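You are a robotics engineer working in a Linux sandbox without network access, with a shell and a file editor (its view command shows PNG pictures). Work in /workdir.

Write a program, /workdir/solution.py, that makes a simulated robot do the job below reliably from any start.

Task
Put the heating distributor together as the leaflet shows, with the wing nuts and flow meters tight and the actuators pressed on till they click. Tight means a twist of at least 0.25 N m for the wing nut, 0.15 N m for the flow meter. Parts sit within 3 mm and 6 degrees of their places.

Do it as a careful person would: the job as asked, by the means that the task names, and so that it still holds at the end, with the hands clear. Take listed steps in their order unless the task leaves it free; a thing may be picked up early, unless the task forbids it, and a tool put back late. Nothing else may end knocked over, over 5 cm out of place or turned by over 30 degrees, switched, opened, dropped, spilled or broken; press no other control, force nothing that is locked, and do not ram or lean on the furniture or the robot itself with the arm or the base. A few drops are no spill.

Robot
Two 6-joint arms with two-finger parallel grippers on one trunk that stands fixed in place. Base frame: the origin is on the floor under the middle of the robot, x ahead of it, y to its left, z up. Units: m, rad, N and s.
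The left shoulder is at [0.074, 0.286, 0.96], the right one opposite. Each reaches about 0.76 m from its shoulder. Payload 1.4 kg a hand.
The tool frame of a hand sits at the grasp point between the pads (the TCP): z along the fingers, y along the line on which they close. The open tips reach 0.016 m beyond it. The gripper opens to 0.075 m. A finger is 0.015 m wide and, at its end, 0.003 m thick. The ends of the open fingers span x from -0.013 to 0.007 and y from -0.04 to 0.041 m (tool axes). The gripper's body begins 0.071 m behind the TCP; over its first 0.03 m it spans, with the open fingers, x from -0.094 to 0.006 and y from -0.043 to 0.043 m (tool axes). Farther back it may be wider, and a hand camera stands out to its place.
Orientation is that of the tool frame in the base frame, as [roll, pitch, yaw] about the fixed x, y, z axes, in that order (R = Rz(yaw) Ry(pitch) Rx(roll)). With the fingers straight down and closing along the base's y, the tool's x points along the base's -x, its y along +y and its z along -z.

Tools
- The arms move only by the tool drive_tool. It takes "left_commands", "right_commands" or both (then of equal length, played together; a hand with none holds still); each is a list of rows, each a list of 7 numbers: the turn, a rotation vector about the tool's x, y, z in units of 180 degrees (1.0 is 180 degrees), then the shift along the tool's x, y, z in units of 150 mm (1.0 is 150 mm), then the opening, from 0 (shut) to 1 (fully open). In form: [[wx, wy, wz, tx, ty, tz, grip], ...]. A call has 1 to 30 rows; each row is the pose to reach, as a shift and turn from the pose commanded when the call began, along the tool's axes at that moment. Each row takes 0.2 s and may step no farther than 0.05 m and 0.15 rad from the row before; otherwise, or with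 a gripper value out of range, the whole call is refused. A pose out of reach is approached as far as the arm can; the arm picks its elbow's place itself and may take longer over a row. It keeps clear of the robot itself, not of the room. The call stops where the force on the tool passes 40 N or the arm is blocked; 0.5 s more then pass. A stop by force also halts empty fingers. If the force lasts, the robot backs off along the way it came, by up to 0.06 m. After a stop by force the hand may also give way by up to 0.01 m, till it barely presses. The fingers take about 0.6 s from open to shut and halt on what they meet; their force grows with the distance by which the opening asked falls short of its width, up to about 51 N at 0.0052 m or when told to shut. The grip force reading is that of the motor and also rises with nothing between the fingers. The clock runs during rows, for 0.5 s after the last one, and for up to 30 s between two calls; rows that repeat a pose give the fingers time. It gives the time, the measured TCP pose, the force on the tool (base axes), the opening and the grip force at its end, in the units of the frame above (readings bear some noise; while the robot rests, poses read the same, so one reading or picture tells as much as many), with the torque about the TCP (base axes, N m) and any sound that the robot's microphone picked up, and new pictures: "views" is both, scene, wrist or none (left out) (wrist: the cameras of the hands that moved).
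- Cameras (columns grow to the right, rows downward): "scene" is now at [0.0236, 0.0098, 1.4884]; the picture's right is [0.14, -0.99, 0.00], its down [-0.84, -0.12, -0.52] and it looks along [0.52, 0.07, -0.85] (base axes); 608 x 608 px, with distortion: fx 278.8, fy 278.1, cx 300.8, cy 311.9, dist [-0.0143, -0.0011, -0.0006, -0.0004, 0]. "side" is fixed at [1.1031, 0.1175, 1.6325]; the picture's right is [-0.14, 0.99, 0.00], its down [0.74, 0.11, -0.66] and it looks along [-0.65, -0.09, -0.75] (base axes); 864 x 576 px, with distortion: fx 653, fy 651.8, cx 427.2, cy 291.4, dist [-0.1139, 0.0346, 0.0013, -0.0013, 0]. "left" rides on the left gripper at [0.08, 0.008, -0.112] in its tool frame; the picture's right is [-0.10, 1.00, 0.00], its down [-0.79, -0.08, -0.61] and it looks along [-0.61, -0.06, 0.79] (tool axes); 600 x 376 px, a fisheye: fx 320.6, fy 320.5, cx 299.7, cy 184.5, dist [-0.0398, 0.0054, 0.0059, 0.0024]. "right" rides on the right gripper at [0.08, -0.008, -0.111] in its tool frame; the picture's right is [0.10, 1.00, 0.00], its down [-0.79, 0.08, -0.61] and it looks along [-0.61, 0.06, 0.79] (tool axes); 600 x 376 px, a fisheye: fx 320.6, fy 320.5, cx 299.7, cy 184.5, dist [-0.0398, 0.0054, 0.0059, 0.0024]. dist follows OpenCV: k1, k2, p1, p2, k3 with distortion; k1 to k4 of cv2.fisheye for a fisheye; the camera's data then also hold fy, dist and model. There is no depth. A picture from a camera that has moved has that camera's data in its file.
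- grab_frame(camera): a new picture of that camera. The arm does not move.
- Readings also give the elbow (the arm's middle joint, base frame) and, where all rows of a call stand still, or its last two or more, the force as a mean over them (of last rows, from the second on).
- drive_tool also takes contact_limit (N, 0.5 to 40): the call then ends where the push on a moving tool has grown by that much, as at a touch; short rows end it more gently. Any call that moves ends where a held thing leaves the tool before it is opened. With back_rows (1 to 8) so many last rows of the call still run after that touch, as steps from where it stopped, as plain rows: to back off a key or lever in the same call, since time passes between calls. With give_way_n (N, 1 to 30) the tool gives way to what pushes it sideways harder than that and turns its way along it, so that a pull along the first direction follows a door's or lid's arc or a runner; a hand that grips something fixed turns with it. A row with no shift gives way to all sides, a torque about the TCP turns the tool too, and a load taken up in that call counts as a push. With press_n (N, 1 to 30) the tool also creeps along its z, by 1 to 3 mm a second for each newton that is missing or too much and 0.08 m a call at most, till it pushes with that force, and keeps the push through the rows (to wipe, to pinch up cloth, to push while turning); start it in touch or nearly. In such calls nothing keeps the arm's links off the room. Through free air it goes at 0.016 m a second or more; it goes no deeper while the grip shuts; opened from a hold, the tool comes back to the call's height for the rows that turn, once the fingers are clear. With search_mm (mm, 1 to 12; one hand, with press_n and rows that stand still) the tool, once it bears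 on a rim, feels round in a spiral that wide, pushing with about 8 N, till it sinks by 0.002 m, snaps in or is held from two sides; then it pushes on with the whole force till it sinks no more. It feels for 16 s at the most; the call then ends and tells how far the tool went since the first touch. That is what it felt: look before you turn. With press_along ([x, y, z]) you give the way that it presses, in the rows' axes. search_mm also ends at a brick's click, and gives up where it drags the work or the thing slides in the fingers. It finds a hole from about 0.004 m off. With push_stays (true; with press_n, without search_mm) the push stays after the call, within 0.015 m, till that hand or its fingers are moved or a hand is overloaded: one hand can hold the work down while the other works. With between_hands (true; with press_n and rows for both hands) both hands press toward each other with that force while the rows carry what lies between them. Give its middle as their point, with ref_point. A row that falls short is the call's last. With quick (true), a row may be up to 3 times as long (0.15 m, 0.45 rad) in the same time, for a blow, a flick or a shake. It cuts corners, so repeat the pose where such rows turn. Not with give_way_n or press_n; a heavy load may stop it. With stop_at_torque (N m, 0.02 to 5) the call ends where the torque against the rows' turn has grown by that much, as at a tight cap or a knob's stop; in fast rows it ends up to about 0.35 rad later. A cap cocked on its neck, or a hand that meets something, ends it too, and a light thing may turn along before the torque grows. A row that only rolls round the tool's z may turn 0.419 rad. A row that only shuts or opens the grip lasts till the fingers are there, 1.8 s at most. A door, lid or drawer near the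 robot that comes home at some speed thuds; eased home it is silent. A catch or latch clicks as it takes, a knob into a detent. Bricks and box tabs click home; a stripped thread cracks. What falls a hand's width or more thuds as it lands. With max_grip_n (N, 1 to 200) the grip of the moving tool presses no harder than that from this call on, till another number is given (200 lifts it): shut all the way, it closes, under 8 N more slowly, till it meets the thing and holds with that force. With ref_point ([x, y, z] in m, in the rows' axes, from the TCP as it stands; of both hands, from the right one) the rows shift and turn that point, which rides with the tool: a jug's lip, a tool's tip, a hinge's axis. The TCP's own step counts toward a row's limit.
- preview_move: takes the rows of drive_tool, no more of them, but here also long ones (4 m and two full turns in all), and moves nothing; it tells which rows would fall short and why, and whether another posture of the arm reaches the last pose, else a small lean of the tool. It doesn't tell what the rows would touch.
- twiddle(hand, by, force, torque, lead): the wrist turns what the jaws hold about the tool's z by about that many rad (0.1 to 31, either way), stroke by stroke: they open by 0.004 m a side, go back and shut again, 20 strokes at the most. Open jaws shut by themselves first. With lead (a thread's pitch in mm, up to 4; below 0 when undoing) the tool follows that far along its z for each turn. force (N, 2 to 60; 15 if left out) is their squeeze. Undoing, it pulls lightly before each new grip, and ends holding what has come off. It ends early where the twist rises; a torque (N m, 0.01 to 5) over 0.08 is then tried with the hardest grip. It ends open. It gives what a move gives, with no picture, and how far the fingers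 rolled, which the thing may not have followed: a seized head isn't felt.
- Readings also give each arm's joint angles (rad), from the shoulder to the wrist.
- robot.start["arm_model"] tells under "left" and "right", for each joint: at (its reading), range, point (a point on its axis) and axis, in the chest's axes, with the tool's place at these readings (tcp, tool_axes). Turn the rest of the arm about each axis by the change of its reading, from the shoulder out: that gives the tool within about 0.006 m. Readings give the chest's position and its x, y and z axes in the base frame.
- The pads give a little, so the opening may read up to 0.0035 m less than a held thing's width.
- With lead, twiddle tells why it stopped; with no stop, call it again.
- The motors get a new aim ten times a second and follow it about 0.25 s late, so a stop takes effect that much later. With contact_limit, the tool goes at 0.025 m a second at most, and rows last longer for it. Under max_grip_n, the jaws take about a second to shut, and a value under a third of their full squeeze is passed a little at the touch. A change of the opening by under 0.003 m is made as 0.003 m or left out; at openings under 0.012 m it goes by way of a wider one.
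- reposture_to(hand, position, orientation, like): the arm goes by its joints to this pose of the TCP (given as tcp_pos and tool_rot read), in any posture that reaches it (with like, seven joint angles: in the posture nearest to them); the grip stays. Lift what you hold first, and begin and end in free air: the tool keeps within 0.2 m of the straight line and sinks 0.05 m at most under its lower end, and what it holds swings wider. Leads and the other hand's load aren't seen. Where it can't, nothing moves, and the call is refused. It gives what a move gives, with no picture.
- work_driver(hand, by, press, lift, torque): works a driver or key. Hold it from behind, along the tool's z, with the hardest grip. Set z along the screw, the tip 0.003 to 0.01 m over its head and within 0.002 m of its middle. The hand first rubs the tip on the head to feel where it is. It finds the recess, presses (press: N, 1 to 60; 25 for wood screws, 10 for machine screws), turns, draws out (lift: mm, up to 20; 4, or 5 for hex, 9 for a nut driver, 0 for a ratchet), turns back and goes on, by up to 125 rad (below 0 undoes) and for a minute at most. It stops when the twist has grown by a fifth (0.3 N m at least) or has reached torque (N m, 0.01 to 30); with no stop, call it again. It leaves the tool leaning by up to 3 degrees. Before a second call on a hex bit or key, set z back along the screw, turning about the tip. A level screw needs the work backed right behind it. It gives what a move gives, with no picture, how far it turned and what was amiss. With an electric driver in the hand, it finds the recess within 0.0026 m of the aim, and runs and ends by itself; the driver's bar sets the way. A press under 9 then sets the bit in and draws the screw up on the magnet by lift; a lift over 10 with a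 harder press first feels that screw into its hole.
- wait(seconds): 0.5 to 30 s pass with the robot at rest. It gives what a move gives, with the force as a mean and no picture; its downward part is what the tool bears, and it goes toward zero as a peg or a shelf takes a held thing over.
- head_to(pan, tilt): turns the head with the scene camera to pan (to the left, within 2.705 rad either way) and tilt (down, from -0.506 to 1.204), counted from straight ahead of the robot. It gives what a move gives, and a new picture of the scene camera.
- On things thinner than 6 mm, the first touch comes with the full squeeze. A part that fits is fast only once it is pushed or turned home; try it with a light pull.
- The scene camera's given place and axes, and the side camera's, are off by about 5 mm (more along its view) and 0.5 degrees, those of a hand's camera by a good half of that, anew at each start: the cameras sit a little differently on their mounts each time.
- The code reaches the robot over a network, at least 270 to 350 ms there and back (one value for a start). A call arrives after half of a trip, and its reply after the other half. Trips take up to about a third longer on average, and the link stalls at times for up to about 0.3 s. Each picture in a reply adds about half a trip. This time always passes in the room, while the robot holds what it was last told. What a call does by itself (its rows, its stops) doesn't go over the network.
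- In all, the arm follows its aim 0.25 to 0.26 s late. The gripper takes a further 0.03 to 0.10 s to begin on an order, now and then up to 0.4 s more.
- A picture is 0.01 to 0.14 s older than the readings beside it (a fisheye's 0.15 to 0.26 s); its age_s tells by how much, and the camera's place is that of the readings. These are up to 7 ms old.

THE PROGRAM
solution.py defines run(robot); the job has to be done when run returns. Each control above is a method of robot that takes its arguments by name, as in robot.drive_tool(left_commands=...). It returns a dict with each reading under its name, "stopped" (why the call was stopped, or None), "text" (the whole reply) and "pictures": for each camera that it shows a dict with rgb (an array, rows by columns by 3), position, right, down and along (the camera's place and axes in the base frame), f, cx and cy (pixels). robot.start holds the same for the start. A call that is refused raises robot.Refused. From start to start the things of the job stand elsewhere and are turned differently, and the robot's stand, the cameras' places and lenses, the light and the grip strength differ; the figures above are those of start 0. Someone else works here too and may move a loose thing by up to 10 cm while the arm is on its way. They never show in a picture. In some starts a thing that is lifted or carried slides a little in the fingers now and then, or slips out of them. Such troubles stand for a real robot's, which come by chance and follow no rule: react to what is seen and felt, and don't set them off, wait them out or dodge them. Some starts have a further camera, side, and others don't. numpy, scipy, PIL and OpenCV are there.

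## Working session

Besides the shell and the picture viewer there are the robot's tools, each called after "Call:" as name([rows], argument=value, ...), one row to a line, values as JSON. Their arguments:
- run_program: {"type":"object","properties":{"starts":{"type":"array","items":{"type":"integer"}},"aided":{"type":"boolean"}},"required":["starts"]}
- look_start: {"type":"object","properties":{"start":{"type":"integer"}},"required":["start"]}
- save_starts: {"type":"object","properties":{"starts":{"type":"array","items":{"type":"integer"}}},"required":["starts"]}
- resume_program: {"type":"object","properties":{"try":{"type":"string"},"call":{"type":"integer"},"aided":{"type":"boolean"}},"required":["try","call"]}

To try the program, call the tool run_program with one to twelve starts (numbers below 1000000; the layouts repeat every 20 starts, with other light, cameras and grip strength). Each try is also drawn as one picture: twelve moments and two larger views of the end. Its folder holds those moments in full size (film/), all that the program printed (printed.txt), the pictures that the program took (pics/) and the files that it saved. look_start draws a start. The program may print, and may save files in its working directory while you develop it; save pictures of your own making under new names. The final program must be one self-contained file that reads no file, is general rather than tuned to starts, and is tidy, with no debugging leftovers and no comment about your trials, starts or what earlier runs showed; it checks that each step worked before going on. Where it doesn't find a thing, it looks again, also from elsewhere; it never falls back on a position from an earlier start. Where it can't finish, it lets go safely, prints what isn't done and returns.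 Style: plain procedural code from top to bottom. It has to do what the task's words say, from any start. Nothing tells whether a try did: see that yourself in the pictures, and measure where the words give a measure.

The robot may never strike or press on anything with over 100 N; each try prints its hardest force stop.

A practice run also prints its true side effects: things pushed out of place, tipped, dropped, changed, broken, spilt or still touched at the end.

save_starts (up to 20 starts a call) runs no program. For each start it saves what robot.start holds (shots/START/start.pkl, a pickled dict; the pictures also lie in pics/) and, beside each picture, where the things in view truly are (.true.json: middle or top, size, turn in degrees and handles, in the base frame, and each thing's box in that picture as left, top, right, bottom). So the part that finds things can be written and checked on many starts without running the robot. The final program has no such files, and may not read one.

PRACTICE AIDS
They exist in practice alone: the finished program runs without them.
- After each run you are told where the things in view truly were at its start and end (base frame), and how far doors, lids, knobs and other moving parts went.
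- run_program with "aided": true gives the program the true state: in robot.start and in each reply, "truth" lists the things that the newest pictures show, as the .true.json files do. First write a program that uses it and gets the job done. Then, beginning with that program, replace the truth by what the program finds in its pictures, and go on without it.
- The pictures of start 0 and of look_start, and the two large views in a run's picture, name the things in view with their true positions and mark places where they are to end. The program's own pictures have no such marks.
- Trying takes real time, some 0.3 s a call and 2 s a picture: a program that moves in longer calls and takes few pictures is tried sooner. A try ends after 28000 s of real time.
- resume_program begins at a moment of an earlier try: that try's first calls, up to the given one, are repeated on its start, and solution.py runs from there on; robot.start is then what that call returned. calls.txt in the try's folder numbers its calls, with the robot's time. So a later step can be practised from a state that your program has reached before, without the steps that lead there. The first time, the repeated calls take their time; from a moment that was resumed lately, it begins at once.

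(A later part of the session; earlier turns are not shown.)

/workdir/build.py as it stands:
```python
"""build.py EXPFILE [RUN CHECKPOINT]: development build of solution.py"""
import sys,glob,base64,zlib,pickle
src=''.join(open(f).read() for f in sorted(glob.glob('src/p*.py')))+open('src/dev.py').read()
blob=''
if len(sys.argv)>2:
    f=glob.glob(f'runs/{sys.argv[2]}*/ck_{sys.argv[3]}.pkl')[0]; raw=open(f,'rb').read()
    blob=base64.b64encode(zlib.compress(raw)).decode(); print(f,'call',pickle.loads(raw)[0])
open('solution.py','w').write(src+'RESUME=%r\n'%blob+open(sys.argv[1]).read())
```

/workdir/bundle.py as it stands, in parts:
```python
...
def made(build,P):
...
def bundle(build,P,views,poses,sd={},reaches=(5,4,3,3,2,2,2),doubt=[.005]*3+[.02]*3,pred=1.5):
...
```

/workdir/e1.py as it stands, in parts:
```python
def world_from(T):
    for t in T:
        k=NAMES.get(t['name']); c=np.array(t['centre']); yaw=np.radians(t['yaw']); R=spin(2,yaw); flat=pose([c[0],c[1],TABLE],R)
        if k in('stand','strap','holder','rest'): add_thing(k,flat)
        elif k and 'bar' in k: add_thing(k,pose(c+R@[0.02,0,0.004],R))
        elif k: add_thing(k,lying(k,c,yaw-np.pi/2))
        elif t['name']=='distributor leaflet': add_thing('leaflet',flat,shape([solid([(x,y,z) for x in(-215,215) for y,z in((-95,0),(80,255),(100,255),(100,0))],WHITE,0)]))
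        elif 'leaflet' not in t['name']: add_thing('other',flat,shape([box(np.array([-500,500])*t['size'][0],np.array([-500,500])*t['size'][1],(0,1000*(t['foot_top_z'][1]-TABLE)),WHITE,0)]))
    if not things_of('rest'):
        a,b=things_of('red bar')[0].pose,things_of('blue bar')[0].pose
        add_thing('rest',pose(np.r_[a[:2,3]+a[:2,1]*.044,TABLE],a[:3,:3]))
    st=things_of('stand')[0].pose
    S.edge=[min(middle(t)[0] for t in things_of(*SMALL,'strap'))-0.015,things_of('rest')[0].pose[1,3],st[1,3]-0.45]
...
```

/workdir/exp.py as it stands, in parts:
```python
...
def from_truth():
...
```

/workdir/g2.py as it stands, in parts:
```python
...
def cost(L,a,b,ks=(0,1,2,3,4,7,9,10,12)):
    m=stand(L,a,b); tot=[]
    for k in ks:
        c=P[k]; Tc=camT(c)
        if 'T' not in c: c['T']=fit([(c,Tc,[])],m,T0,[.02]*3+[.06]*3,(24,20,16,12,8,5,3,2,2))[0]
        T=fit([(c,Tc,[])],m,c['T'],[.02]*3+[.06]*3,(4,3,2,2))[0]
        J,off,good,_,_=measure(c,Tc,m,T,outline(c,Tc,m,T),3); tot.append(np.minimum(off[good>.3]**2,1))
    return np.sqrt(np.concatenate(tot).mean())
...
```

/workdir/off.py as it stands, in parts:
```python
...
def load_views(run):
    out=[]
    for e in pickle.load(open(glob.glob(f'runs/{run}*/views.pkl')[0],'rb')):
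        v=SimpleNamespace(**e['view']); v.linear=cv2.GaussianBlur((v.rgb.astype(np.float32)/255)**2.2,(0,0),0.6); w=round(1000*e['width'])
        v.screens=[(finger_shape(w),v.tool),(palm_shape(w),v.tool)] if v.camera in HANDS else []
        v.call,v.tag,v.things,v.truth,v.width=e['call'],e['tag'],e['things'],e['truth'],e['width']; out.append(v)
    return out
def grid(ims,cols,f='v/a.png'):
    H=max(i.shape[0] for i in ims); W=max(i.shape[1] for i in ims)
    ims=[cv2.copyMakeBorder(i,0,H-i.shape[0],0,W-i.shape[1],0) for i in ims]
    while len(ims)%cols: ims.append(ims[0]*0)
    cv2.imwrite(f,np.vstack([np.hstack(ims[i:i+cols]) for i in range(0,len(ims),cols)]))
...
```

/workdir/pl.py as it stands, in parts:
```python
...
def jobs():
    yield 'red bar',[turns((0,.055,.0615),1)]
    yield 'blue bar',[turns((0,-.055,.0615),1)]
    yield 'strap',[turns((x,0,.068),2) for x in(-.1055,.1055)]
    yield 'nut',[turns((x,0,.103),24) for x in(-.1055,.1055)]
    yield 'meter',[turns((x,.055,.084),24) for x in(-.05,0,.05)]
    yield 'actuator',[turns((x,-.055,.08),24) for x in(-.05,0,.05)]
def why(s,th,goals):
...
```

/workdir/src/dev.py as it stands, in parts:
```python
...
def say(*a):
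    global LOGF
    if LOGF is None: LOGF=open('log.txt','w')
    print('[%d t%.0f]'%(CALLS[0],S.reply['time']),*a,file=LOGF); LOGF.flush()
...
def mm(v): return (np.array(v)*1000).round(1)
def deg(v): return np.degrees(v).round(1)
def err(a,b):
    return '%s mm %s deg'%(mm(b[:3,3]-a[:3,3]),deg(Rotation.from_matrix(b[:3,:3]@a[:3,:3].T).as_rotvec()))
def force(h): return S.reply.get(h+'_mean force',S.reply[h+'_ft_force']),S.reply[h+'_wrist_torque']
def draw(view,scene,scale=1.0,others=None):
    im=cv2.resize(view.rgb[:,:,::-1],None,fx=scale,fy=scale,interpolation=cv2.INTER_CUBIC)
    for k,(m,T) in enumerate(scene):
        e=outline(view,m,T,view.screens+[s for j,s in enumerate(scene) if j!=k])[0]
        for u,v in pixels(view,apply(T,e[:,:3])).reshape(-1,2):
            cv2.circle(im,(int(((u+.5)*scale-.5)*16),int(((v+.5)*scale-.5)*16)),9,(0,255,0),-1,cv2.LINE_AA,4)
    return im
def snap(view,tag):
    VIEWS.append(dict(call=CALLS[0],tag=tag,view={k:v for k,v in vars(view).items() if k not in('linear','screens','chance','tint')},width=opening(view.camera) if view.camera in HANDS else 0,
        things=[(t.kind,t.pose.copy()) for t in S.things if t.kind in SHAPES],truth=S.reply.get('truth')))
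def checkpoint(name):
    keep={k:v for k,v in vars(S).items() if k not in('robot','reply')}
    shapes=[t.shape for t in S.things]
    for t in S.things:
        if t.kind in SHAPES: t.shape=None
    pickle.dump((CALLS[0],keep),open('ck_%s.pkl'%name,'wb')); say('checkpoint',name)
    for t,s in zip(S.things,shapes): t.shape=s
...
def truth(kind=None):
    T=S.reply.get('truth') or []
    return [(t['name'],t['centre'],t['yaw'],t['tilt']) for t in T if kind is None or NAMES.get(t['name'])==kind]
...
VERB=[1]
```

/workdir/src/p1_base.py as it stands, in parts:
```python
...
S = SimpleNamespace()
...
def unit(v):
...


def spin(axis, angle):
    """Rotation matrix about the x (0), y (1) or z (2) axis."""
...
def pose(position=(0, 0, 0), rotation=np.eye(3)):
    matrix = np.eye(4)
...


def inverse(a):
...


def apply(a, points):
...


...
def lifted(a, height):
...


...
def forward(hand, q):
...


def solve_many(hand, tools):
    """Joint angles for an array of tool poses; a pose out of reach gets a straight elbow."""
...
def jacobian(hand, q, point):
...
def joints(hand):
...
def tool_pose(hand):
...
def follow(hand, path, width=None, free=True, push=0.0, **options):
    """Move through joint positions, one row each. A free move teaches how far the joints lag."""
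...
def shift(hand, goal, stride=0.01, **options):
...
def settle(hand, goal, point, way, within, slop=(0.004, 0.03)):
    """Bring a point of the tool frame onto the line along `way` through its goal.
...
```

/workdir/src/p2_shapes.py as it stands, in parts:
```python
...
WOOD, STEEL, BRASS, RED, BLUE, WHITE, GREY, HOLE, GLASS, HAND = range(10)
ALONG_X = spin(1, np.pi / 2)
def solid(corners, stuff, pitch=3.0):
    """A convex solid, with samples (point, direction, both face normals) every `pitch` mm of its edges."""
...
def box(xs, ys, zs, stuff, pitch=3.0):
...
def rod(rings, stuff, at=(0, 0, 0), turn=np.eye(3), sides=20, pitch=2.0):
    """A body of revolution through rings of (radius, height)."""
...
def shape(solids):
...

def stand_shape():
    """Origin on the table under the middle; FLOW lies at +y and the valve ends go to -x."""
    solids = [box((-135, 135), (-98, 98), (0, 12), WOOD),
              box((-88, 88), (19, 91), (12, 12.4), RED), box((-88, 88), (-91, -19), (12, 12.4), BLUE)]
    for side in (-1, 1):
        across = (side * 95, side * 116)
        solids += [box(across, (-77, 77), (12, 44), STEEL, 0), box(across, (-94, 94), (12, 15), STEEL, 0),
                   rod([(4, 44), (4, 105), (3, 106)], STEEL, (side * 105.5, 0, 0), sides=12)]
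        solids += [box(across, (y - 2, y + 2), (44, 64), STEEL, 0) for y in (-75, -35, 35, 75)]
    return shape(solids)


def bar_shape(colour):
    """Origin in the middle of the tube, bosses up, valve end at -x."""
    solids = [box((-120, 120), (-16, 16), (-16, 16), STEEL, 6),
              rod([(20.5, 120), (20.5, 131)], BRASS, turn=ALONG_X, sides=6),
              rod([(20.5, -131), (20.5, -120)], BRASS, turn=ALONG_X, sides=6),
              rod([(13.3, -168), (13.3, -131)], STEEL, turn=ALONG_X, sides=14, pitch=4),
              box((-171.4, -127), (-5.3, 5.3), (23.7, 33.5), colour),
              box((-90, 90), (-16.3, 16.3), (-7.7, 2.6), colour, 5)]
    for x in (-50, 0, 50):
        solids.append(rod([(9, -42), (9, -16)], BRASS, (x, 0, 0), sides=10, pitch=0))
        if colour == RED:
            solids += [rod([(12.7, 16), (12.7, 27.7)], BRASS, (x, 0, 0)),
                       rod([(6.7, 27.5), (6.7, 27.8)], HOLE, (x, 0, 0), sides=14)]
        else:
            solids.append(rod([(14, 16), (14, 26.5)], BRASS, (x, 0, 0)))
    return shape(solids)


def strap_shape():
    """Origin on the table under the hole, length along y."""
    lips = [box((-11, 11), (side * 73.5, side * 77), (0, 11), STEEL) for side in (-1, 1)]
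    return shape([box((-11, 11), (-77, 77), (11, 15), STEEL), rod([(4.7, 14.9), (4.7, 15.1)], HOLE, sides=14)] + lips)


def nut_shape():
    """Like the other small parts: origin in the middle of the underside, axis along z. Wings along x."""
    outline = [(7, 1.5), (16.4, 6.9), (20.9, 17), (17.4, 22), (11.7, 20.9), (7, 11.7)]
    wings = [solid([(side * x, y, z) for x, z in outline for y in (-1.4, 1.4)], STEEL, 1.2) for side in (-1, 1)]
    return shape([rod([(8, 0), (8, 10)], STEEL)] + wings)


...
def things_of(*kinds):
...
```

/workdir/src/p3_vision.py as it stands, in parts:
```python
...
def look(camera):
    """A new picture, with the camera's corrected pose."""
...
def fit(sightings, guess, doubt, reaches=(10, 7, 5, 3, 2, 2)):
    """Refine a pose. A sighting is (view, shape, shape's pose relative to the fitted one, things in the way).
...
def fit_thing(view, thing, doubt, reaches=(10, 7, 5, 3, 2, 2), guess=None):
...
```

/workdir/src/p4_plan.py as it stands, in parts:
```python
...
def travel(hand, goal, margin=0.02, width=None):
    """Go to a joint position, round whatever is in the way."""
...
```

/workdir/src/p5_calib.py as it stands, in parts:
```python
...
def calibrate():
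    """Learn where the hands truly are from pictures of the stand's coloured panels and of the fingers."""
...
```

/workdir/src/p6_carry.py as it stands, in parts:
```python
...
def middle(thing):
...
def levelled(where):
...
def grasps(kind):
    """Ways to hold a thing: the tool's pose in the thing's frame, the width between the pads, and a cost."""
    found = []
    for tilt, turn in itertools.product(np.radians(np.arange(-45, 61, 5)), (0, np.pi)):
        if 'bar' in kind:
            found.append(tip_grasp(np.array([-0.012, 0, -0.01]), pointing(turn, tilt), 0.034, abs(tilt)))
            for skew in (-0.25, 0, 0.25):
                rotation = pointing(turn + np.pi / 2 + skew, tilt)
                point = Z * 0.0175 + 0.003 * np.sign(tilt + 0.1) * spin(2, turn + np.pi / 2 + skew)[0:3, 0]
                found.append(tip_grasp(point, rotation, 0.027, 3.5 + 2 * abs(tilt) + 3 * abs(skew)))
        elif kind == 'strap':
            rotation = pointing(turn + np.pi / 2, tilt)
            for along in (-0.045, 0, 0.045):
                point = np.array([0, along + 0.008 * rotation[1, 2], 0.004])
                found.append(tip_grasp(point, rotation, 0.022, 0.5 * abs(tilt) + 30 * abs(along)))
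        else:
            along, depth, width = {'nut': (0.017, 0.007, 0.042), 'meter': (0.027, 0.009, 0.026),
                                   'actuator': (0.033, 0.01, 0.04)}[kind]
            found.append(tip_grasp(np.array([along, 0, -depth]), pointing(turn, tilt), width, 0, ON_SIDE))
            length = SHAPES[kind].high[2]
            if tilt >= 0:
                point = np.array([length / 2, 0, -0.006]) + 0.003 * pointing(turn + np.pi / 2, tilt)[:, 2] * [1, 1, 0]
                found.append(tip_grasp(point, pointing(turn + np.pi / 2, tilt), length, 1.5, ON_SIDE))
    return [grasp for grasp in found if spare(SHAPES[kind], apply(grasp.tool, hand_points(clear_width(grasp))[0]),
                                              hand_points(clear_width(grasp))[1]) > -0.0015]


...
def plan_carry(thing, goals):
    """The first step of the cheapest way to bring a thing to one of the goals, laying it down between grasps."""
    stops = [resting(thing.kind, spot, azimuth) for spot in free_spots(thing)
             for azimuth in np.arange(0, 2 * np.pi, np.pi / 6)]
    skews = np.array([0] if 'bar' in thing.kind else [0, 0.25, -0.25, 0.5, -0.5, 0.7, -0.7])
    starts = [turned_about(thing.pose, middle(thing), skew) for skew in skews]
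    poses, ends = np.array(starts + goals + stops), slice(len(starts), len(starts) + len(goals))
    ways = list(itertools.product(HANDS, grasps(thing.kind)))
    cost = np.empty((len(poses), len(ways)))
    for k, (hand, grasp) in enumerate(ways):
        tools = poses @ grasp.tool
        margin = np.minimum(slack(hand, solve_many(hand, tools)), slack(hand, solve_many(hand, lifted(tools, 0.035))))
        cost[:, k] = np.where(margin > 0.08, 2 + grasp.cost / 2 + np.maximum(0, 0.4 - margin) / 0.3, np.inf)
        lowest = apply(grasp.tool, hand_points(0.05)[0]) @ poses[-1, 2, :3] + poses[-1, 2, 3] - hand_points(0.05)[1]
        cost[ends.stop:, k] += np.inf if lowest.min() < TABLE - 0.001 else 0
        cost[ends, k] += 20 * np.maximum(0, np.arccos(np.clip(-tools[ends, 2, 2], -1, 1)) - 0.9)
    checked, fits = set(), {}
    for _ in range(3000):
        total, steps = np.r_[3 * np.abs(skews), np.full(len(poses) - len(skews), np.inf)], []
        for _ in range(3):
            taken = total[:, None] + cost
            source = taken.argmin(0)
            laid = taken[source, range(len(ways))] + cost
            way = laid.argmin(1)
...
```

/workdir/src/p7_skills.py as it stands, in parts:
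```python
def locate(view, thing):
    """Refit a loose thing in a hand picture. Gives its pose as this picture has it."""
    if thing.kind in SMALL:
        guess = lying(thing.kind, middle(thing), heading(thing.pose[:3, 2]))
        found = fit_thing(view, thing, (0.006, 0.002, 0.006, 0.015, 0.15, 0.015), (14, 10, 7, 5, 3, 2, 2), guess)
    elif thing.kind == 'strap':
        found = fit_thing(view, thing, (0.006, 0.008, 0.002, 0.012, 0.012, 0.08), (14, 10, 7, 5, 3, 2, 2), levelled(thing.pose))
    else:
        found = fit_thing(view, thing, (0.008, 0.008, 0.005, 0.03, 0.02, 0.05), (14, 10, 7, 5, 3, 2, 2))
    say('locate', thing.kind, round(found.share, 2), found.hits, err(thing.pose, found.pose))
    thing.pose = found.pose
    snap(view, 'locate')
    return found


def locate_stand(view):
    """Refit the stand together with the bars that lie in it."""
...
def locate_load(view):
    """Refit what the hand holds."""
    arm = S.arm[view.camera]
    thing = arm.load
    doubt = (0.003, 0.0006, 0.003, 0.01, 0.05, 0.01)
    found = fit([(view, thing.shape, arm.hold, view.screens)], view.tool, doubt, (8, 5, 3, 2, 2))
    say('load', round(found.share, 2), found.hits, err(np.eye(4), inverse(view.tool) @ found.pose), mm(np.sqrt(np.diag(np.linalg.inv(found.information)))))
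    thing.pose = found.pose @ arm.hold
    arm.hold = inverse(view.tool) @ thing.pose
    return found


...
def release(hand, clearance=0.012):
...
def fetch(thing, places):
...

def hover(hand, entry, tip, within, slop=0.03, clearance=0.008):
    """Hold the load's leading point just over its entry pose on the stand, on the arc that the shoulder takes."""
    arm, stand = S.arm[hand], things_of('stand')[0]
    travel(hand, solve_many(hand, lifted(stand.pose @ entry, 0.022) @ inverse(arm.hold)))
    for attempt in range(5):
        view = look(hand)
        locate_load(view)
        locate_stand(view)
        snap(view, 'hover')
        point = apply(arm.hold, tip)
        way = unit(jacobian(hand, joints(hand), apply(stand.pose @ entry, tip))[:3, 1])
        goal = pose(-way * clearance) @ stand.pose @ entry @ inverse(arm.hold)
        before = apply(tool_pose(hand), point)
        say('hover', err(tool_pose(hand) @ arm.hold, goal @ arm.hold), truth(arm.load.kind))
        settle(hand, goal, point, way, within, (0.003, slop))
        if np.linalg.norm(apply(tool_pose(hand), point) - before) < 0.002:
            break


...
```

View /workdir/v/a.png

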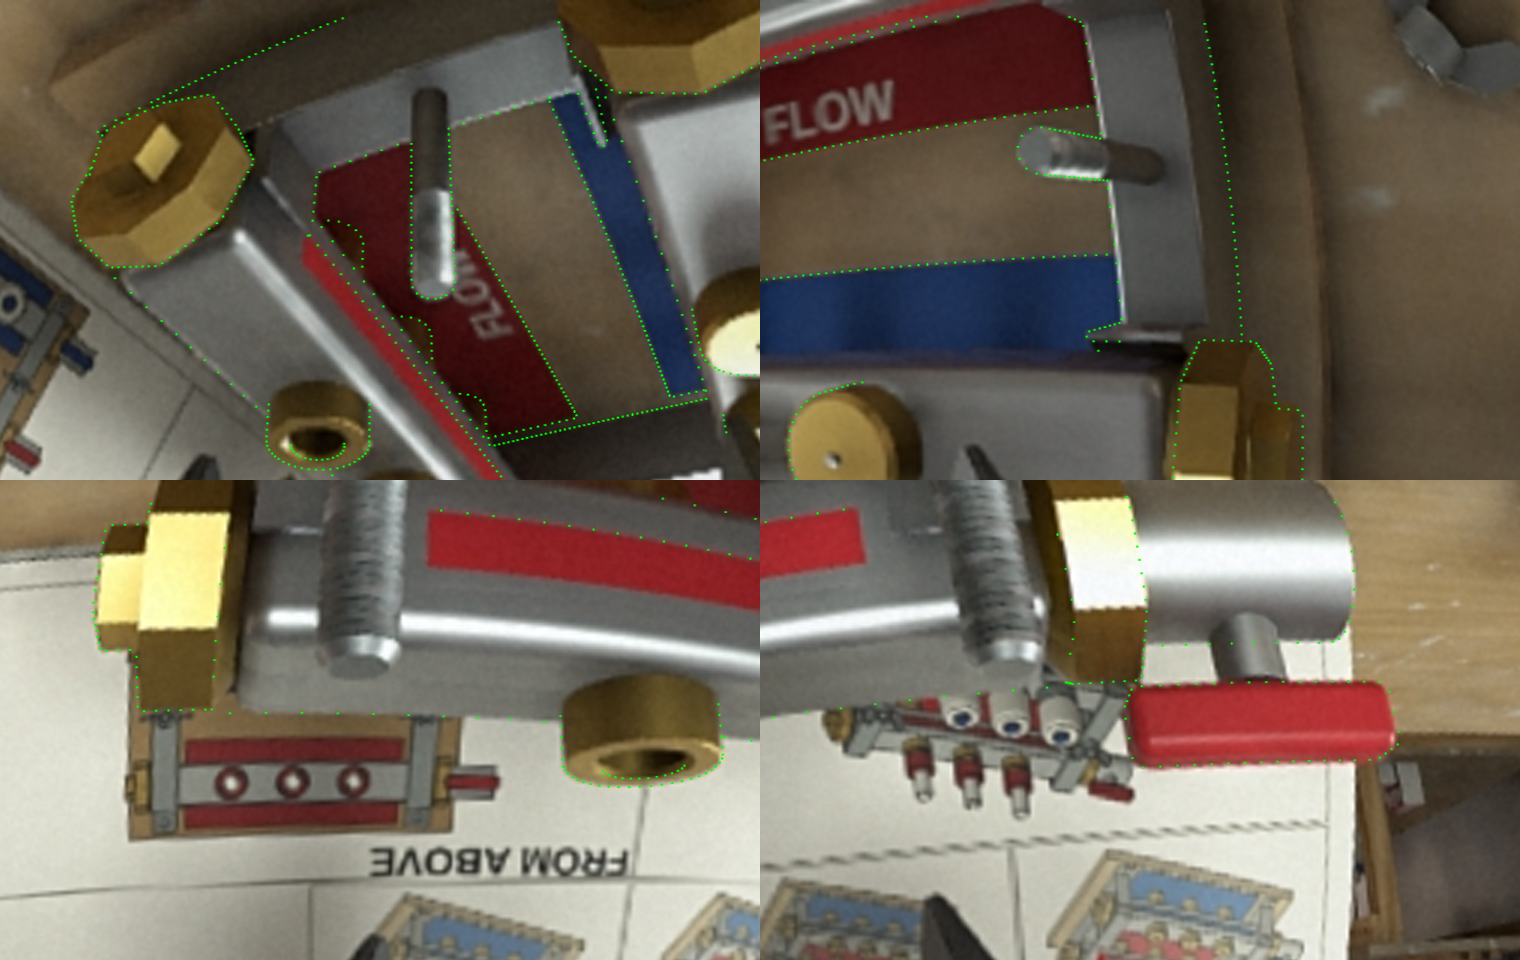

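```bash
cd /workdir; cat > b2.py <<'E'
from bundle import *
def build(p):
    p=SimpleNamespace(**p); s=[]
    ring=[(p.r*np.cos(a),p.r*np.sin(a)) for a in np.linspace(0,2*np.pi,13)]
    rim=[(p.w,0),(p.w,6),(p.w,p.L),(0,p.L),(-p.w,p.L),(-p.w,6),(-p.w,0)]; rim=rim+[(-x,-y) for x,y in rim[1:]]
    for k in range(12): s.append(solid([(x,y,z) for x,y in ring[k:k+2]+rim[k:k+2] for z in(p.z0,p.z1)],STEEL,2))
    s+=[box((-p.w,p.w),(side*p.l0,side*p.l1),(0,p.z0),STEEL,2) for side in(-1,1)]
    return s
P=dict(r=4.7,w=11,L=76.5,z0=11,z1=15,l0=73.5,l1=77)
V=[v for v in load_views('021') if v.tag=='strap']+[v for v in load_views('015') if v.call in(104,106)]
form,_=made(build,P)
def guess(v):
    c=[T for k,T in v.things if k=='strap']; T=c[1] if v.tag=='strap' else c[0]
    return lifted(levelled(T),-.006)
poses=[fit([(v,form,np.eye(4),v.screens)],guess(v),[.006,.006,.002]+[.01,.01,.03],(14,10,7,5,3)).pose for v in V]
P,poses,form=bundle(build,P,V[:5],poses[:5],dict(z1=.2),reaches=(4,3,3,2,2),pred=1.5,doubt=[.003]*3+[.01]*3)
for T in poses: print(mm(T[:3,3]),deg(Rotation.from_matrix(T[:3,:3]).as_euler('xyz')))
grid([draw(V[i],[(form,poses[i])],2.6)[0:420,x:x+800] for i,x in((0,380),(2,380),(1,500),(3,300))],2)
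E
python3 b2.py
```

```text
share 0.84 r=4.98(0.13) w=10.95(0.10) L=77.50(0.54) z0=13.89(0.70) z1=14.94(0.20) l0=73.50(1.50) l1=75.79(0.85)
[249.1 255.4 733.2] [0.  0.1 5.9]
[250.5 255.2 734.2] [-0.3 -0.1  6. ]
[250.1 255.6 733.4] [0.4 0.1 6. ]
[248.  256.3 733.6] [-0.1 -0.   5.8]
[250.3 255.  734.5] [-0.2 -0.1  6. ]
```

View /workdir/v/a.png

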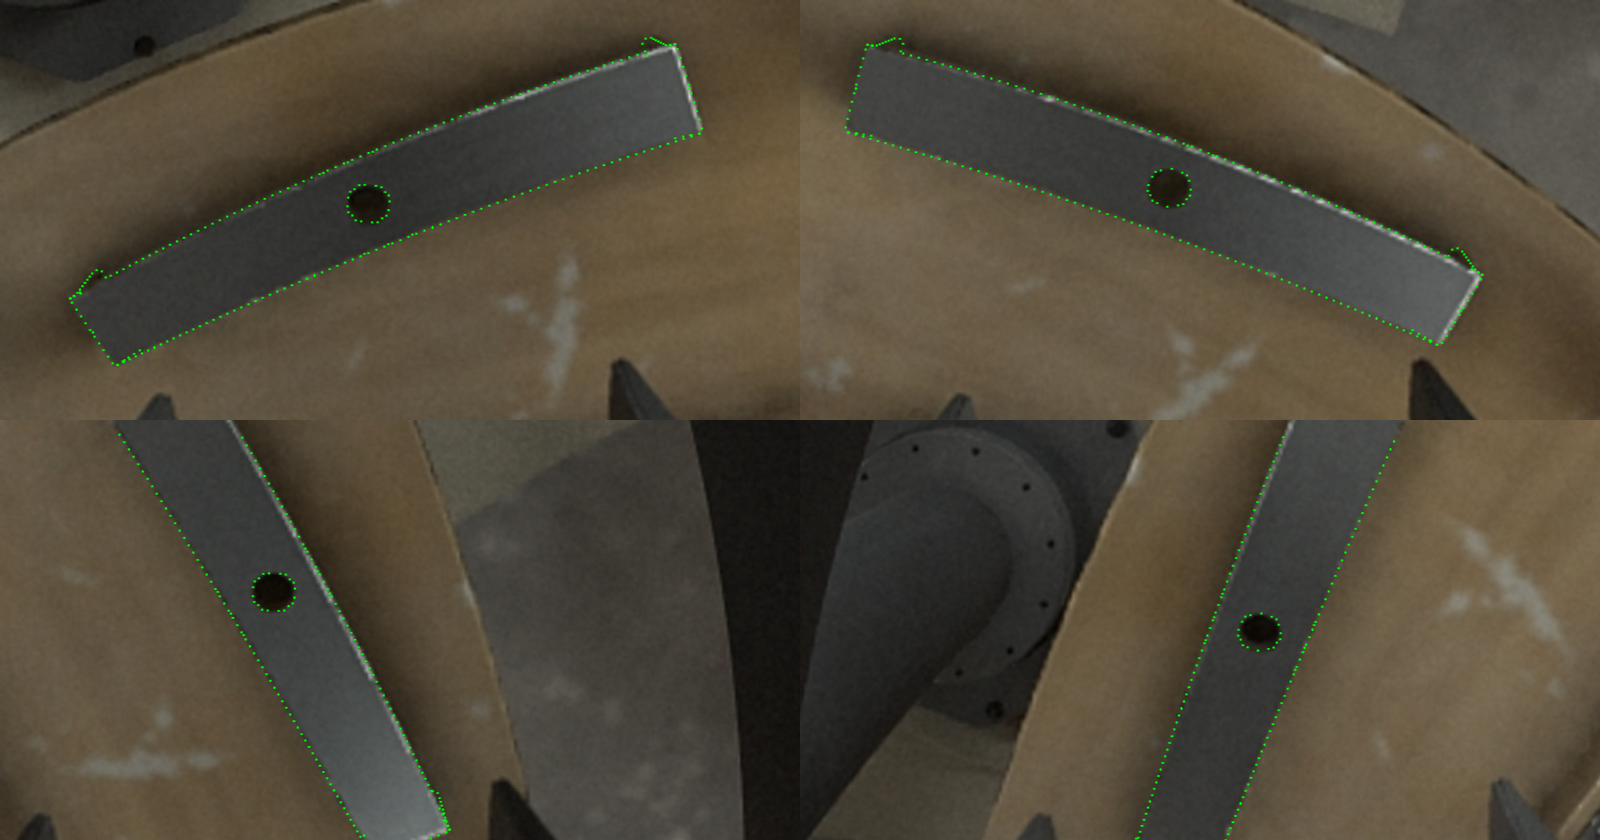

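```bash
cd /workdir; python3 - <<'E'
p=open('src/p2_shapes.py').read()
a=p.index("def stand_shape"); b=p.index("def nut_shape")
p=p[:a]+'''def stand_shape():
    """Origin on the table under the middle; FLOW lies at +y and the valve ends go to -x."""
    solids = [box((-135, 135), (-98, 98), (0, 18), WOOD),
              box((-88.1, 88.1), (18.9, 91.1), (18, 18.3), RED), box((-88.1, 88.1), (-91.1, -18.9), (18, 18.3), BLUE)]
    for side in (-1, 1):
        across = (side * 95, side * 115)
        solids += [box(across, (-75, 75), (18, 50), STEEL, 6), box(across, (-93, 93), (18, 21), STEEL, 0),
                   rod([(3.9, 50), (3.9, 105), (3, 106)], STEEL, (side * 105, 0, 0), sides=12, pitch=3)]
        solids += [box(across, (y - 2, y + 2), (50, 70), STEEL, 0) for y in (-75, -35, 35, 75)]
    return shape(solids)


def bar_shape(colour):
    """Origin in the middle of the tube, bosses up, valve end at -x."""
    section = [(y * a, z * b) for y, z in ((16.9, 12), (15.5, 15.5), (12, 16.9)) for a in (-1, 1) for b in (-1, 1)]
    solids = [solid([(x, y, z) for x in (-119, 119) for y, z in section], STEEL, 6),
              rod([(21, 119), (21, 130)], BRASS, turn=ALONG_X, sides=8), box((130, 138), (-7.3, 7.3), (-7.3, 7.3), BRASS),
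              rod([(21, -130), (21, -119)], BRASS, turn=ALONG_X, sides=8),
              rod([(13.9, -168), (13.9, -130)], STEEL, turn=ALONG_X, sides=14, pitch=4),
              box((-172, -127.3), (-5.3, 5.3), (23.8, 33.8), colour)]
    solids += [box((-90, 90), (side * 16.9, side * 17.1), (-5.2, 5.2), colour, 5) for side in (-1, 1)]
    for x in (-50, 0, 50):
        r = 13 if colour == RED else 13.9
        solids += [rod([(10, -41), (10, -16.9)], BRASS, (x, 0, 0), sides=10, pitch=4),
                   rod([(r, 16.9), (r, 27.3), (r - 0.7, 28)], BRASS, (x, 0, 0))]
    return shape(solids)


def strap_shape():
    """Origin on the table under the hole, length along y."""
    hole = [(4.9 * np.cos(a), 4.9 * np.sin(a)) for a in np.linspace(0, 2 * np.pi, 13)]
    rim = [(11, 0), (11, 6), (11, 77), (0, 77), (-11, 77), (-11, 6), (-11, 0)]
    rim += [(-x, -y) for x, y in rim[1:]]
    plate = [solid([(x, y, z) for x, y in hole[k:k + 2] + rim[k:k + 2] for z in (12, 15)], STEEL) for k in range(12)]
    return shape(plate + [box((-11, 11), (side * 74, side * 77), (0, 12), STEEL) for side in (-1, 1)])


'''+p[b:]
p=p.replace("rod([(8, 0), (8, 10)], STEEL)","rod([(8.3, 0), (8.3, 10)], STEEL)")
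open('src/p2_shapes.py','w').write(p)
p=open('src/p6_carry.py').read()
p=p.replace("point = Z * 0.0175 +","point = Z * 0.0185 +")
p=p.replace("skews = np.array([0] if 'bar' in thing.kind else [0, 0.25, -0.25, 0.5, -0.5, 0.7, -0.7])","skews = np.array([0] if 'bar' in thing.kind else [0, 0.25, -0.25, 0.5, -0.5, 0.7, -0.7])")
p=p.replace("""        cost[ends, k] += 20""","""        cost[1:ends.start, k] += np.inf if thing.kind == 'nut' and grasp.width > 0.03 else 0
        cost[ends, k] += 20""")
open('src/p6_carry.py','w').write(p)
p=open('pl.py').read()
p=p.replace(".0615",".067").replace(".068",".072").replace(".1055",".105").replace("(x,0,.103)","(x,0,.104)").replace("(x,.055,.084)","(x,.055,.092)").replace("(x,-.055,.08)","(x,-.055,.086)")
open('pl.py','w').write(p)
E
sed -i 's/pose(c+R@\[0.02,0,0.004\],R)/pose(c+R@[0.017,0,0.0035],R)/' e1.py; (python3 pl.py 0 1 2 3 4 5 6 7 8 9 > t1.txt &  python3 pl.py 10 11 12 13 14 15 16 17 18 19 > t2.txt; wait); cat t1.txt t2.txt
```

```text
0 r:lB35 b:l10 s:l~50 s:l25 n:r60 n:rl50 m:rl55 m:r55 m:r55 a:rl35 a:r50 a:rl55 4s
1 r:lB15 b:lB35 s:r15 s:l10 n:rr50 n:r55 m:rr50 m:rl50 m:r60 a:rl55 a:r55 a:r~l50 4s
2 r:l5 b:llB25 s:l25 s:l10 n:rEl40 n:rl50 m:r55 m:l~40 m:l50 a:rl55 a:r~l55 a:r~l55 3s
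3 r:l10 b:l20 s:l10 s:l10 n:rl50 n:l45 m:r~l40 m:rl55 m:ll55 a:r~l35 a:rl35 a:l~35 4s
   why 4 strap [0.367 0.215] left r0.32 rel -68 start (107, 39, 8.0) goal (0, 0, -1000) r0.62 89
   why 4 meter [0.676 0.017] left r0.68 rel 49 start (4, 0, np.float64(-11.5)) goal (519, 111, 8.0) r0.54 118
4 r:lB25 b:lB5 s:X s:l25 n:rl60 n:rl50 m:l55 m:X m:l~El50 a:rl50 a:rl55 a:rr55 5s
   why 5 strap [0.46  0.556] left r0.47 rel 162 start (38, 0, np.float64(-4.8)) goal (86, 30, np.float64(7.5)) r0.41 120
5 r:l15 b:lB40 s:X s:l0 n:lEl40 n:rl50 m:l~l40 m:r~El55 m:rl55 a:ll50 a:ll35 a:rl50 9s
6 r:lB25 b:l10 s:l25 s:l10 n:r60 n:l55 m:l40 m:r~El55 m:ll55 a:rl35 a:l55 a:l~35 4s
   why 7 nut [ 0.797 -0.209] right r0.74 rel 22 start (0, 0, -1000) goal (580, 108, 8.0) r0.65 77
7 r:lB50 b:l25 s:l~r45 s:l25 n:X n:rl50 m:rl55 m:ll55 m:rl55 a:rl50 a:r~l55 a:rl55 5s
   why 8 meter [ 0.728 -0.141] right r0.69 rel -146 start (1, 0, -1000) goal (595, 42, 8.0) r0.61 137
   why 8 actuator [ 0.7969 -0.354 ] right r0.74 rel -16 start (0, 0, -1000) goal (439, 89, 8.0) r0.53 139
8 r:llB50 b:l35 s:ll30 s:l50 n:rl40 n:lr50 m:r~55 m:r55 m:X a:r~50 a:X a:r~55 6s
   why 9 meter [0.683 0.044] left r0.67 rel -96 start (4, 0, np.float64(-18.3)) goal (636, 55, 8.0) r0.61 69
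9 r:lB35 b:l10 s:r~40 s:l~15 n:r55 n:rl50 m:X m:rl55 m:l~55 a:rEr50 a:rl55 a:r45 4s
   why 10 actuator [0.6311 0.148 ] left r0.59 rel -167 start (8, 0, np.float64(-4.8)) goal (453, 174, 8.0) r0.39 108
10 r:l5 b:l15 s:l~10 s:l5 n:r~El50 n:rl45 m:l40 m:ll55 m:ll55 a:X a:l35 a:rl35 6s
11 r:l5 b:llB40 s:l35 s:l25 n:r~El45 n:rl40 m:l50 m:l~55 m:r~60 a:rEl55 a:rl55 a:l35 4s
   why 12 strap [0.505 0.273] left r0.45 rel -2 start (42, 25, 8.0) goal (0, 0, -1000) r0.56 109
12 r:l5 b:lr35 s:X s:l0 n:lEl40 n:r45 m:l40 m:r55 m:rl50 a:l50 a:r~l45 a:l~35 6s
13 r:l30 b:l30 s:l15 s:l10 n:rl50 n:l45 m:rl40 m:l55 m:rl55 a:rl50 a:rl55 a:l~35 4s
14 r:l35 b:l5 s:l25 s:l10 n:l55 n:rl45 m:rl40 m:r~l55 m:rl55 a:r40 a:rl55 a:rl35 4s
   why 15 blue bar [0.609 0.513] left r0.59 rel -5 start (2, 2, 8.0) goal (54, 52, 8.0) r0.50 35
15 r:lB40 b:X s:l30 s:l~35 n:rl40 n:rl50 m:r~El55 m:r~55 m:ll55 a:rl35 a:r~55 a:rl55 4s
   why 16 nut [ 0.761 -0.217] right r0.71 rel 170 start (2, 0, -1000) goal (336, 79, 8.0) r0.59 67
16 r:llB25 b:llB50 s:l50 s:l35 n:rl60 n:X m:rl40 m:r~l40 m:l~45 a:rl55 a:rl55 a:rl55 4s
17 r:l35 b:l10 s:l25 s:l10 n:l50 n:rl45 m:l~55 m:rl55 m:r~l55 a:rl50 a:rl55 a:r~l35 5s
18 r:lB45 b:lB55 s:l35 s:l25 n:ll60 n:rl45 m:rl55 m:ll55 m:ll55 a:l50 a:l~35 a:l~55 3s
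   why 19 meter [0.725 0.049] left r0.71 rel 170 start (1, 0, -1000) goal (478, 29, 8.0) r0.60 66
   why 19 actuator [ 0.7579 -0.243 ] right r0.70 rel 24 start (1, 0, -1000) goal (524, 170, 8.0) r0.53 66
19 r:lB40 b:l10 s:l40 s:l25 n:rEr50 n:rEl40 m:rEl55 m:rl55 m:X a:X a:ll55 a:rl35 5s
```

```bash
cd /workdir; python3 - <<'E'
p=open('src/p7_skills.py').read()
p=p[:p.index("def hover")]+'''def hover(hand, entry, tip, within, slop=0.03, clearance=0.005):
    """Hold the load's leading point just over its entry pose on the stand, on the arc that the shoulder takes.

    Gives where on the entry's level that arc arrives.
    """
    arm, stand = S.arm[hand], things_of('stand')[0]
    for attempt in range(5):
        view = look(hand)
        locate_load(view)
        locate_stand(view)
        snap(view, 'hover')
        point = apply(arm.hold, tip)
        way = unit(jacobian(hand, joints(hand), apply(stand.pose @ entry, tip))[:3, 1])
        goal = pose(-way * clearance) @ stand.pose @ entry @ inverse(arm.hold)
        before = apply(tool_pose(hand), point)
        say('hover', err(tool_pose(hand) @ arm.hold, goal @ arm.hold), near(arm.load))
        settle(hand, goal, point, way, within, (0.0025, slop))
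        if np.linalg.norm(apply(tool_pose(hand), point) - before) < 0.0012:
            break
    now, target = apply(tool_pose(hand), point), apply(stand.pose @ entry, tip)
    return now + way * (target[2] - now[2]) / way[2] - target


def height_over(hand, where, tip):
    """How far the load's leading point is above its place in a pose on the stand."""
    return apply(tool_pose(hand) @ S.arm[hand].hold, tip)[2] - apply(things_of('stand')[0].pose @ where, tip)[2]


def nod(hand, rise):
    """Raise or lower the hand by the shoulder alone, so that the other joints stay as they are."""
    q = joints(hand)
    turn = rise / jacobian(hand, q, forward(hand, q)[:3, 3])[2, 1]
    follow(hand, [q + np.eye(6)[1] * turn * k / 4 for k in range(1, 5)], free=False)
'''
p=p.replace('''        found = fit_thing(view, thing, (0.006, 0.002, 0.006, 0.015, 0.15, 0.015)''','''        found = fit_thing(view, thing, (0.006, 0.0006, 0.006, 0.01, 0.15, 0.01)''')
p=p.replace("(0.006, 0.008, 0.002, 0.012, 0.012, 0.08)","(0.006, 0.008, 0.0006, 0.006, 0.006, 0.08)")
p=p.replace("doubt = (0.003, 0.0006, 0.003, 0.01, 0.05, 0.01)","doubt = (0.001, 0.0006, 0.001, 0.01, 0.03, 0.01)")
open('src/p7_skills.py','w').write(p)
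E
cat > e2.py <<'E'
def turns(p,n): return [pose(p,spin(2,2*np.pi*k/n)) for k in range(n)]
def near(thing):
    t=min(truth(thing.kind),key=lambda t:np.linalg.norm(np.array(t[1])-middle(thing)),default=None)
    return t and t[1:]
def check(h,thing,tag):
    view=look(h); locate_load(view); locate_stand(view); snap(view,tag); say(tag,mm((inverse(things_of('stand')[0].pose)@thing.pose)[:3,3]),near(thing),truth('stand')[0][1:])
def bring(thing,places,rise):
    h,place=fetch(thing,places); entry=lifted(place,rise)
    travel(h,solve_many(h,lifted(things_of('stand')[0].pose@entry,.018)@inverse(S.arm[h].hold)))
    return h,place,entry
def put(thing,places,rise,tip,within,slop=.03):
    h,place,entry=bring(thing,places,rise)
    for k,off in enumerate([(0,0),(0,1.5),(0,-1.5),(1.5,0),(-1.5,0),(0,3),(0,-3)]):
        say('LAND',mm(hover(h,pose(np.r_[off,0]/1000)@entry,tip,within,slop)))
        nod(h,-height_over(h,entry,tip)-.007); sunk=-height_over(h,entry,tip); say('SUNK',mm(sunk),force(h)); check(h,thing,'down')
        if sunk>.004: break
        nod(h,.008)
    shift(h,lifted(tool_pose(h),-height_over(h,place,tip)-.002),.004,free=False); say('LEFT',mm(height_over(h,place,tip)),force(h))
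    release(h); thing.place=place
    view=look(h); locate_stand(view); snap(view,'placed'); say('placed',near(thing))
E
cat > e3.py <<'E'
def main():
    VERB[0]=0; from_truth(); calibrate(); checkpoint('cal')
    for kind,y in(('red bar',.055),('blue bar',-.055)):
        put(things_of(kind)[0],turns((0,y,0.067),1),0.02,np.zeros(3),0.001,.02 if 'red' in kind else .06)
    checkpoint('bars')
    for th,x in zip(things_of('strap'),(-.105,.105)):
        put(th,turns((x,0,.072),2),.022,np.array([0,0,.012]),.0005)
    checkpoint('straps')
E
cat e1.py e2.py e3.py > exp.py; python3 build.py exp.py
```

```text
(no output)
```

Call:
run_program(starts=[3], aided=true)

```text
start 3: the program ran to its end; ended at 295 s after 132 calls; force stops 0; side effects: hm strap0 is still touched; picture: runs/022_start3/film.png
truly, at the start (base frame, m): distributor stand middle [0.501, 0.206, 0.793], turned -95.0 degrees; red flow bar middle [0.504, 0.489, 0.788], turned -6.0 degrees; blue return bar middle [0.512, 0.576, 0.788], turned -6.0 degrees; clamp strap middle [0.311, 0.328, 0.747], turned 0.0 degrees; clamp strap middle [0.318, 0.123, 0.747], turned 14.0 degrees; wing nut middle [0.361, -0.117, 0.748], turned 90.0 degrees; wing nut middle [0.309, -0.204, 0.748], turned -174.0 degrees; flow meter middle [0.62, 0.01, 0.753], turned -172.0 degrees; valve actuator middle [0.7, -0.149, 0.76], turned -124.0 degrees; flow meter middle [0.61, -0.121, 0.753], turned -19.0 degrees; valve actuator middle [0.52, -0.232, 0.76], turned -53.0 degrees; flow meter middle [0.333, -0.007, 0.753], turned 63.0 degrees; valve actuator middle [0.426, -0.228, 0.76], turned 126.0 degrees; thumb screw middle [0.35, -0.429, 0.762], turned -90.0 degrees; thumb screw middle [0.35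, -0.471, 0.762], turned -90.0 degrees; thumb screw middle [0.35, -0.387, 0.762], turned -90.0 degrees
truly, at the end (base frame, m): distributor stand middle [0.501, 0.206, 0.793], turned -95.0 degrees; red flow bar middle [0.557, 0.217, 0.804], turned -95.0 degrees; blue return bar middle [0.448, 0.227, 0.804], turned -95.0 degrees; clamp strap middle [0.313, 0.328, 0.747], turned 0.0 degrees; clamp strap middle [0.318, 0.123, 0.747], turned 14.0 degrees; wing nut middle [0.361, -0.117, 0.748], turned 90.0 degrees; wing nut middle [0.309, -0.204, 0.748], turned -174.0 degrees; flow meter middle [0.62, 0.01, 0.753], turned -172.0 degrees; valve actuator middle [0.7, -0.149, 0.76], turned -124.0 degrees; flow meter middle [0.61, -0.121, 0.753], turned -19.0 degrees; valve actuator middle [0.52, -0.232, 0.76], turned -53.0 degrees; flow meter middle [0.333, -0.007, 0.753], turned 63.0 degrees; valve actuator middle [0.426, -0.228, 0.76], turned 126.0 degrees; bar rest middle [0.525, 0.531, 0.76], turned -6.0 degrees; thumb screw middle [0.35, -0.471, 0.762], turned -90.0 degrees; thumb screw middle [0.35, -0.429, 0.762], turned -90.0 degrees
0,.072),2),.022,np.array([0,0,.012]),.0005)
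    ~~~^^^^^^^^^^^^^^^^^^^^^^^^^^^^^^^^^^^^^^^^^^^^^^^^^^^^^^^^
  File "solution.py", line 1244, in put
    h,place,entry=bring(thing,places,rise)
                  ~~~~~^^^^^^^^^^^^^^^^^^^
  File "solution.py", line 1240, in bring
    h,place=fetch(thing,places); entry=lifted(place,rise)
            ~~~~~^^^^^^^^^^^^^^
  File "solution.py", line 1070, in fetch
    pick(plan, thing)
    ~~~~^^^^^^^^^^^^^
  File "solution.py", line 1036, in pick
    raise Setback('the fingers missed the ' + thing.kind)
<run_path>.Setback: the fingers missed the strap
```

```bash
cd /workdir; cut -c1-170 runs/022*/log.txt | sed 's/deg \[.*//' 
```

```text
[48 t145] checkpoint cal
[48 t145] plan red bar left 1 0 0.034 10.0 [0.5449 0.1989 0.807 ]
[50 t151] locate red bar 0.71 163 [-9.9 -0.  -0.6] mm [-0.7 -0.5  0.2] deg
[55 t158] locate red bar 0.78 133 [-1.3  0.4  2.4] mm [ 1.   0.3 -0.3] deg
[63 t171] at grasp [-0.2 -0.2  0.5] mm [-0.2 -0.   0.1] deg
[64 t172] closed 0.0338 55.3 ([5.2, 2.3, 0.9], [0.03, 0.12, 0.0])
[66 t175] load 0.74 107 [-0.3 -0.4 -0. ] mm [-0.   0.3 -0. ] 
[68 t182] load 0.61 86 [-0.1  1.5  0.4] mm [ 0.2 -0.   0.2] 
[68 t182] stand 0.97 192 [4.3 1.9 2.6] mm [-0.3 -0.4  0.3] 
[68 t182] hover [  3.6   5.9 -11.4] mm [-0.2 -0.3  0.8] deg ([0.556, 0.211, 0.839], -96.0, 0)
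[72 t187] load 0.57 81 [-0.1  0.1  0. ] mm [-0.1  0.1  0. ] 
[72 t187] stand 0.97 197 [-0.9 -1.9 -1.1] mm [ 0.1  0.1 -0.3] 
[72 t187] hover [-2.  -2.2 -1.7] mm [-0.   0.3 -0.4] deg ([0.561, 0.219, 0.83], -95.0, 1)
[76 t192] load 0.58 81 [-0.1  0.1 -0. ] mm [-0.1 -0.2 -0. ] 
[76 t192] stand 0.96 196 [ 0.  -0.4  0.4] mm [-0.  -0.1  0.1] 
[76 t192] hover [-1.5 -0.2 -1.7] mm [ 0.8  0.1 -0.4] deg ([0.56, 0.217, 0.83], -95.0, 1)
[84 t203] load 0.6 84 [ 0.  -0.1 -0.2] mm [-0.1 -0.1 -0.1] 
[84 t203] stand 0.97 198 [-0.3 -0.4  0.6] mm [ 0.  -0.  -0.1] 
[84 t203] hover [ 1.1 -1.   3. ] mm [ 0.6 -0.3 -0.2] deg ([0.558, 0.218, 0.825], -95.0, 1)
[86 t205] load 0.59 83 [-0.1 -0.   0.3] mm [-0.1 -0.   0.1] 
[86 t205] stand 0.98 201 [-0.2  0.1 -0.6] mm [ 0.   0.1 -0. ] 
[86 t205] hover [-0.3  0.  -0.3] mm [-0.   0.3  0.1] deg ([0.559, 0.217, 0.828], -95.0, 0)
[86 t205] LAND [0.2 0.  0. ]
[87 t208] SUNK 7.1 ([-11.9, 1.3, -7.3], [-0.07, -0.06, 0.04])
[88 t208] load 0.58 81 [ 0.1  0.  -0.1] mm [-0.1 -0.1 -0.1] 
[88 t208] stand 0.98 197 [-1.1  0.6 -0.2] mm [ 0.   0.2 -0. ] 
[88 t208] down [ 0.1 54.7 80.4] ([0.557, 0.217, 0.817], -95.0, 1) ([0.501, 0.206, 0.793], -95.0, 0)
[89 t211] LEFT 1.2 ([5.1, -0.2, -1.0], [-0.31, 0.01, -0.02])
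[93 t216] stand 0.84 367 [ 0.7 -1.  -0.1] mm [-0.1 -0.2 -0. ] 
[93 t216] placed ([0.557, 0.217, 0.804], -95.0, 0)
[93 t216] plan blue bar left 1 0 0.034 20.3 [0.4377 0.2093 0.8081]
[96 t226] locate blue bar 0.65 158 [-10.2   1.8   2.1] mm [ 0.8 -0.2 -0.2] deg
[103 t236] locate blue bar 0.63 120 [-0.6 -0.3  0.3] mm [ 0.4  0.2 -0. ] deg
[104 t238] at grasp [-0.1 -0.3 -0.3] mm [-0.   0.2  0.2] deg
[105 t240] closed 0.0338 54.9 ([-2.6, -0.8, -0.9], [0.07, -0.29, 0.0])
[107 t243] load 0.63 95 [ 0.7 -0.6 -0.1] mm [-0.1  0.   0.1] 
[109 t250] load 0.49 72 [-0.   2.3  0.5] mm [ 0.4 -0.1  0.1] 
[109 t250] stand 0.76 290 [-1.  -0.3 -0.8] mm [ 0.3 -0.6  0.4] 
[109 t250] hover [ -4.6  -1.  -16.3] mm [ 0.8 -0.4  0.7] deg ([0.454, 0.228, 0.844], -95.0, 0)
[112 t254] load 0.59 88 [-0.1 -0.4 -0.2] mm [-0.1  0.1 -0.1] 
[112 t254] stand 0.81 338 [-0.4 -1.4  0.1] mm [-0.3  0.2 -0.1] 
[112 t254] hover [-0.8 -0.5 -0.1] mm [-0.3  0.5 -0.3] deg ([0.449, 0.227, 0.828], -94.0, 1)
[112 t254] LAND [0.8 0.5 0. ]
[113 t257] SUNK 4.1 ([-3.7, 0.9, -3.7], [0.06, 0.05, -0.14])
[114 t257] load 0.61 91 [0.1 0.  0.1] mm [0.  0.1 0.1] 
[114 t257] stand 0.82 345 [-0.6  0.2 -0.7] mm [-0.1 -0.1 -0. ] 
[114 t257] down [ -0.5 -54.4  83.6] ([0.448, 0.228, 0.819], -95.0, 1) ([0.501, 0.206, 0.793], -95.0, 0)
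[115 t260] LEFT 2.1 ([-0.1, 0.6, -2.2], [-0.19, -0.01, -0.09])
[119 t265] stand 0.73 521 [-0.3  0.3 -0.3] mm [ 0.2  0.8 -0.2] 
[119 t265] placed ([0.448, 0.227, 0.804], -95.0, 0)
[119 t265] checkpoint bars
[119 t265] plan strap left 1 0.0 0.022 5.1 [0.5009 0.3069 0.8113]
[122 t278] locate strap 0.08 6 [ 1.7 -1.6 -0. ] mm [-0.   0.  -0.1] deg
[125 t282] locate strap 0.04 5 [ 0.3 -0.2  0. ] mm [ 0.  -0.  -0.2] deg
[130 t291] at grasp [-0.8 -0.5  8.8] mm [-0.5  0.3 -0. ] deg
[131 t293] closed 0.0 42.5 ([-0.5, 1.1, 8.0], [-0.02, 0.02, -0.06])
[132 t295] Traceback (most recent call last):
  File "solution.py", line 1197, in run
    main()
    ~~~~^^
  File "solution.py", line 1259, in main
    put(th,turns((x,0,.072),2),.022,np.array([0,0,.012]),.0005)
    ~~~^^^^^^^^^^^^^^^^^^^^^^^^^^^^^^^^^^^^^^^^^^^^^^^^^^^^^^^^
  File "solution.py", line 1244, in put
    h,place,entry=bring(thing,places,rise)
                  ~~~~~^^^^^^^^^^^^^^^^^^^
  File "solution.py", line 1240, in bring
    h,place=fetch(thing,places); entry=lifted(place,rise)
            ~~~~~^^^^^^^^^^^^^^
  File "solution.py", line 1070, in fetch
    pick(plan, thing)
    ~~~~^^^^^^^^^^^^^
  File "solution.py", line 1036, in pick
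    raise Setback('the fingers missed the ' + thing.kind)
<run_path>.Setback: the fingers missed the strap
```

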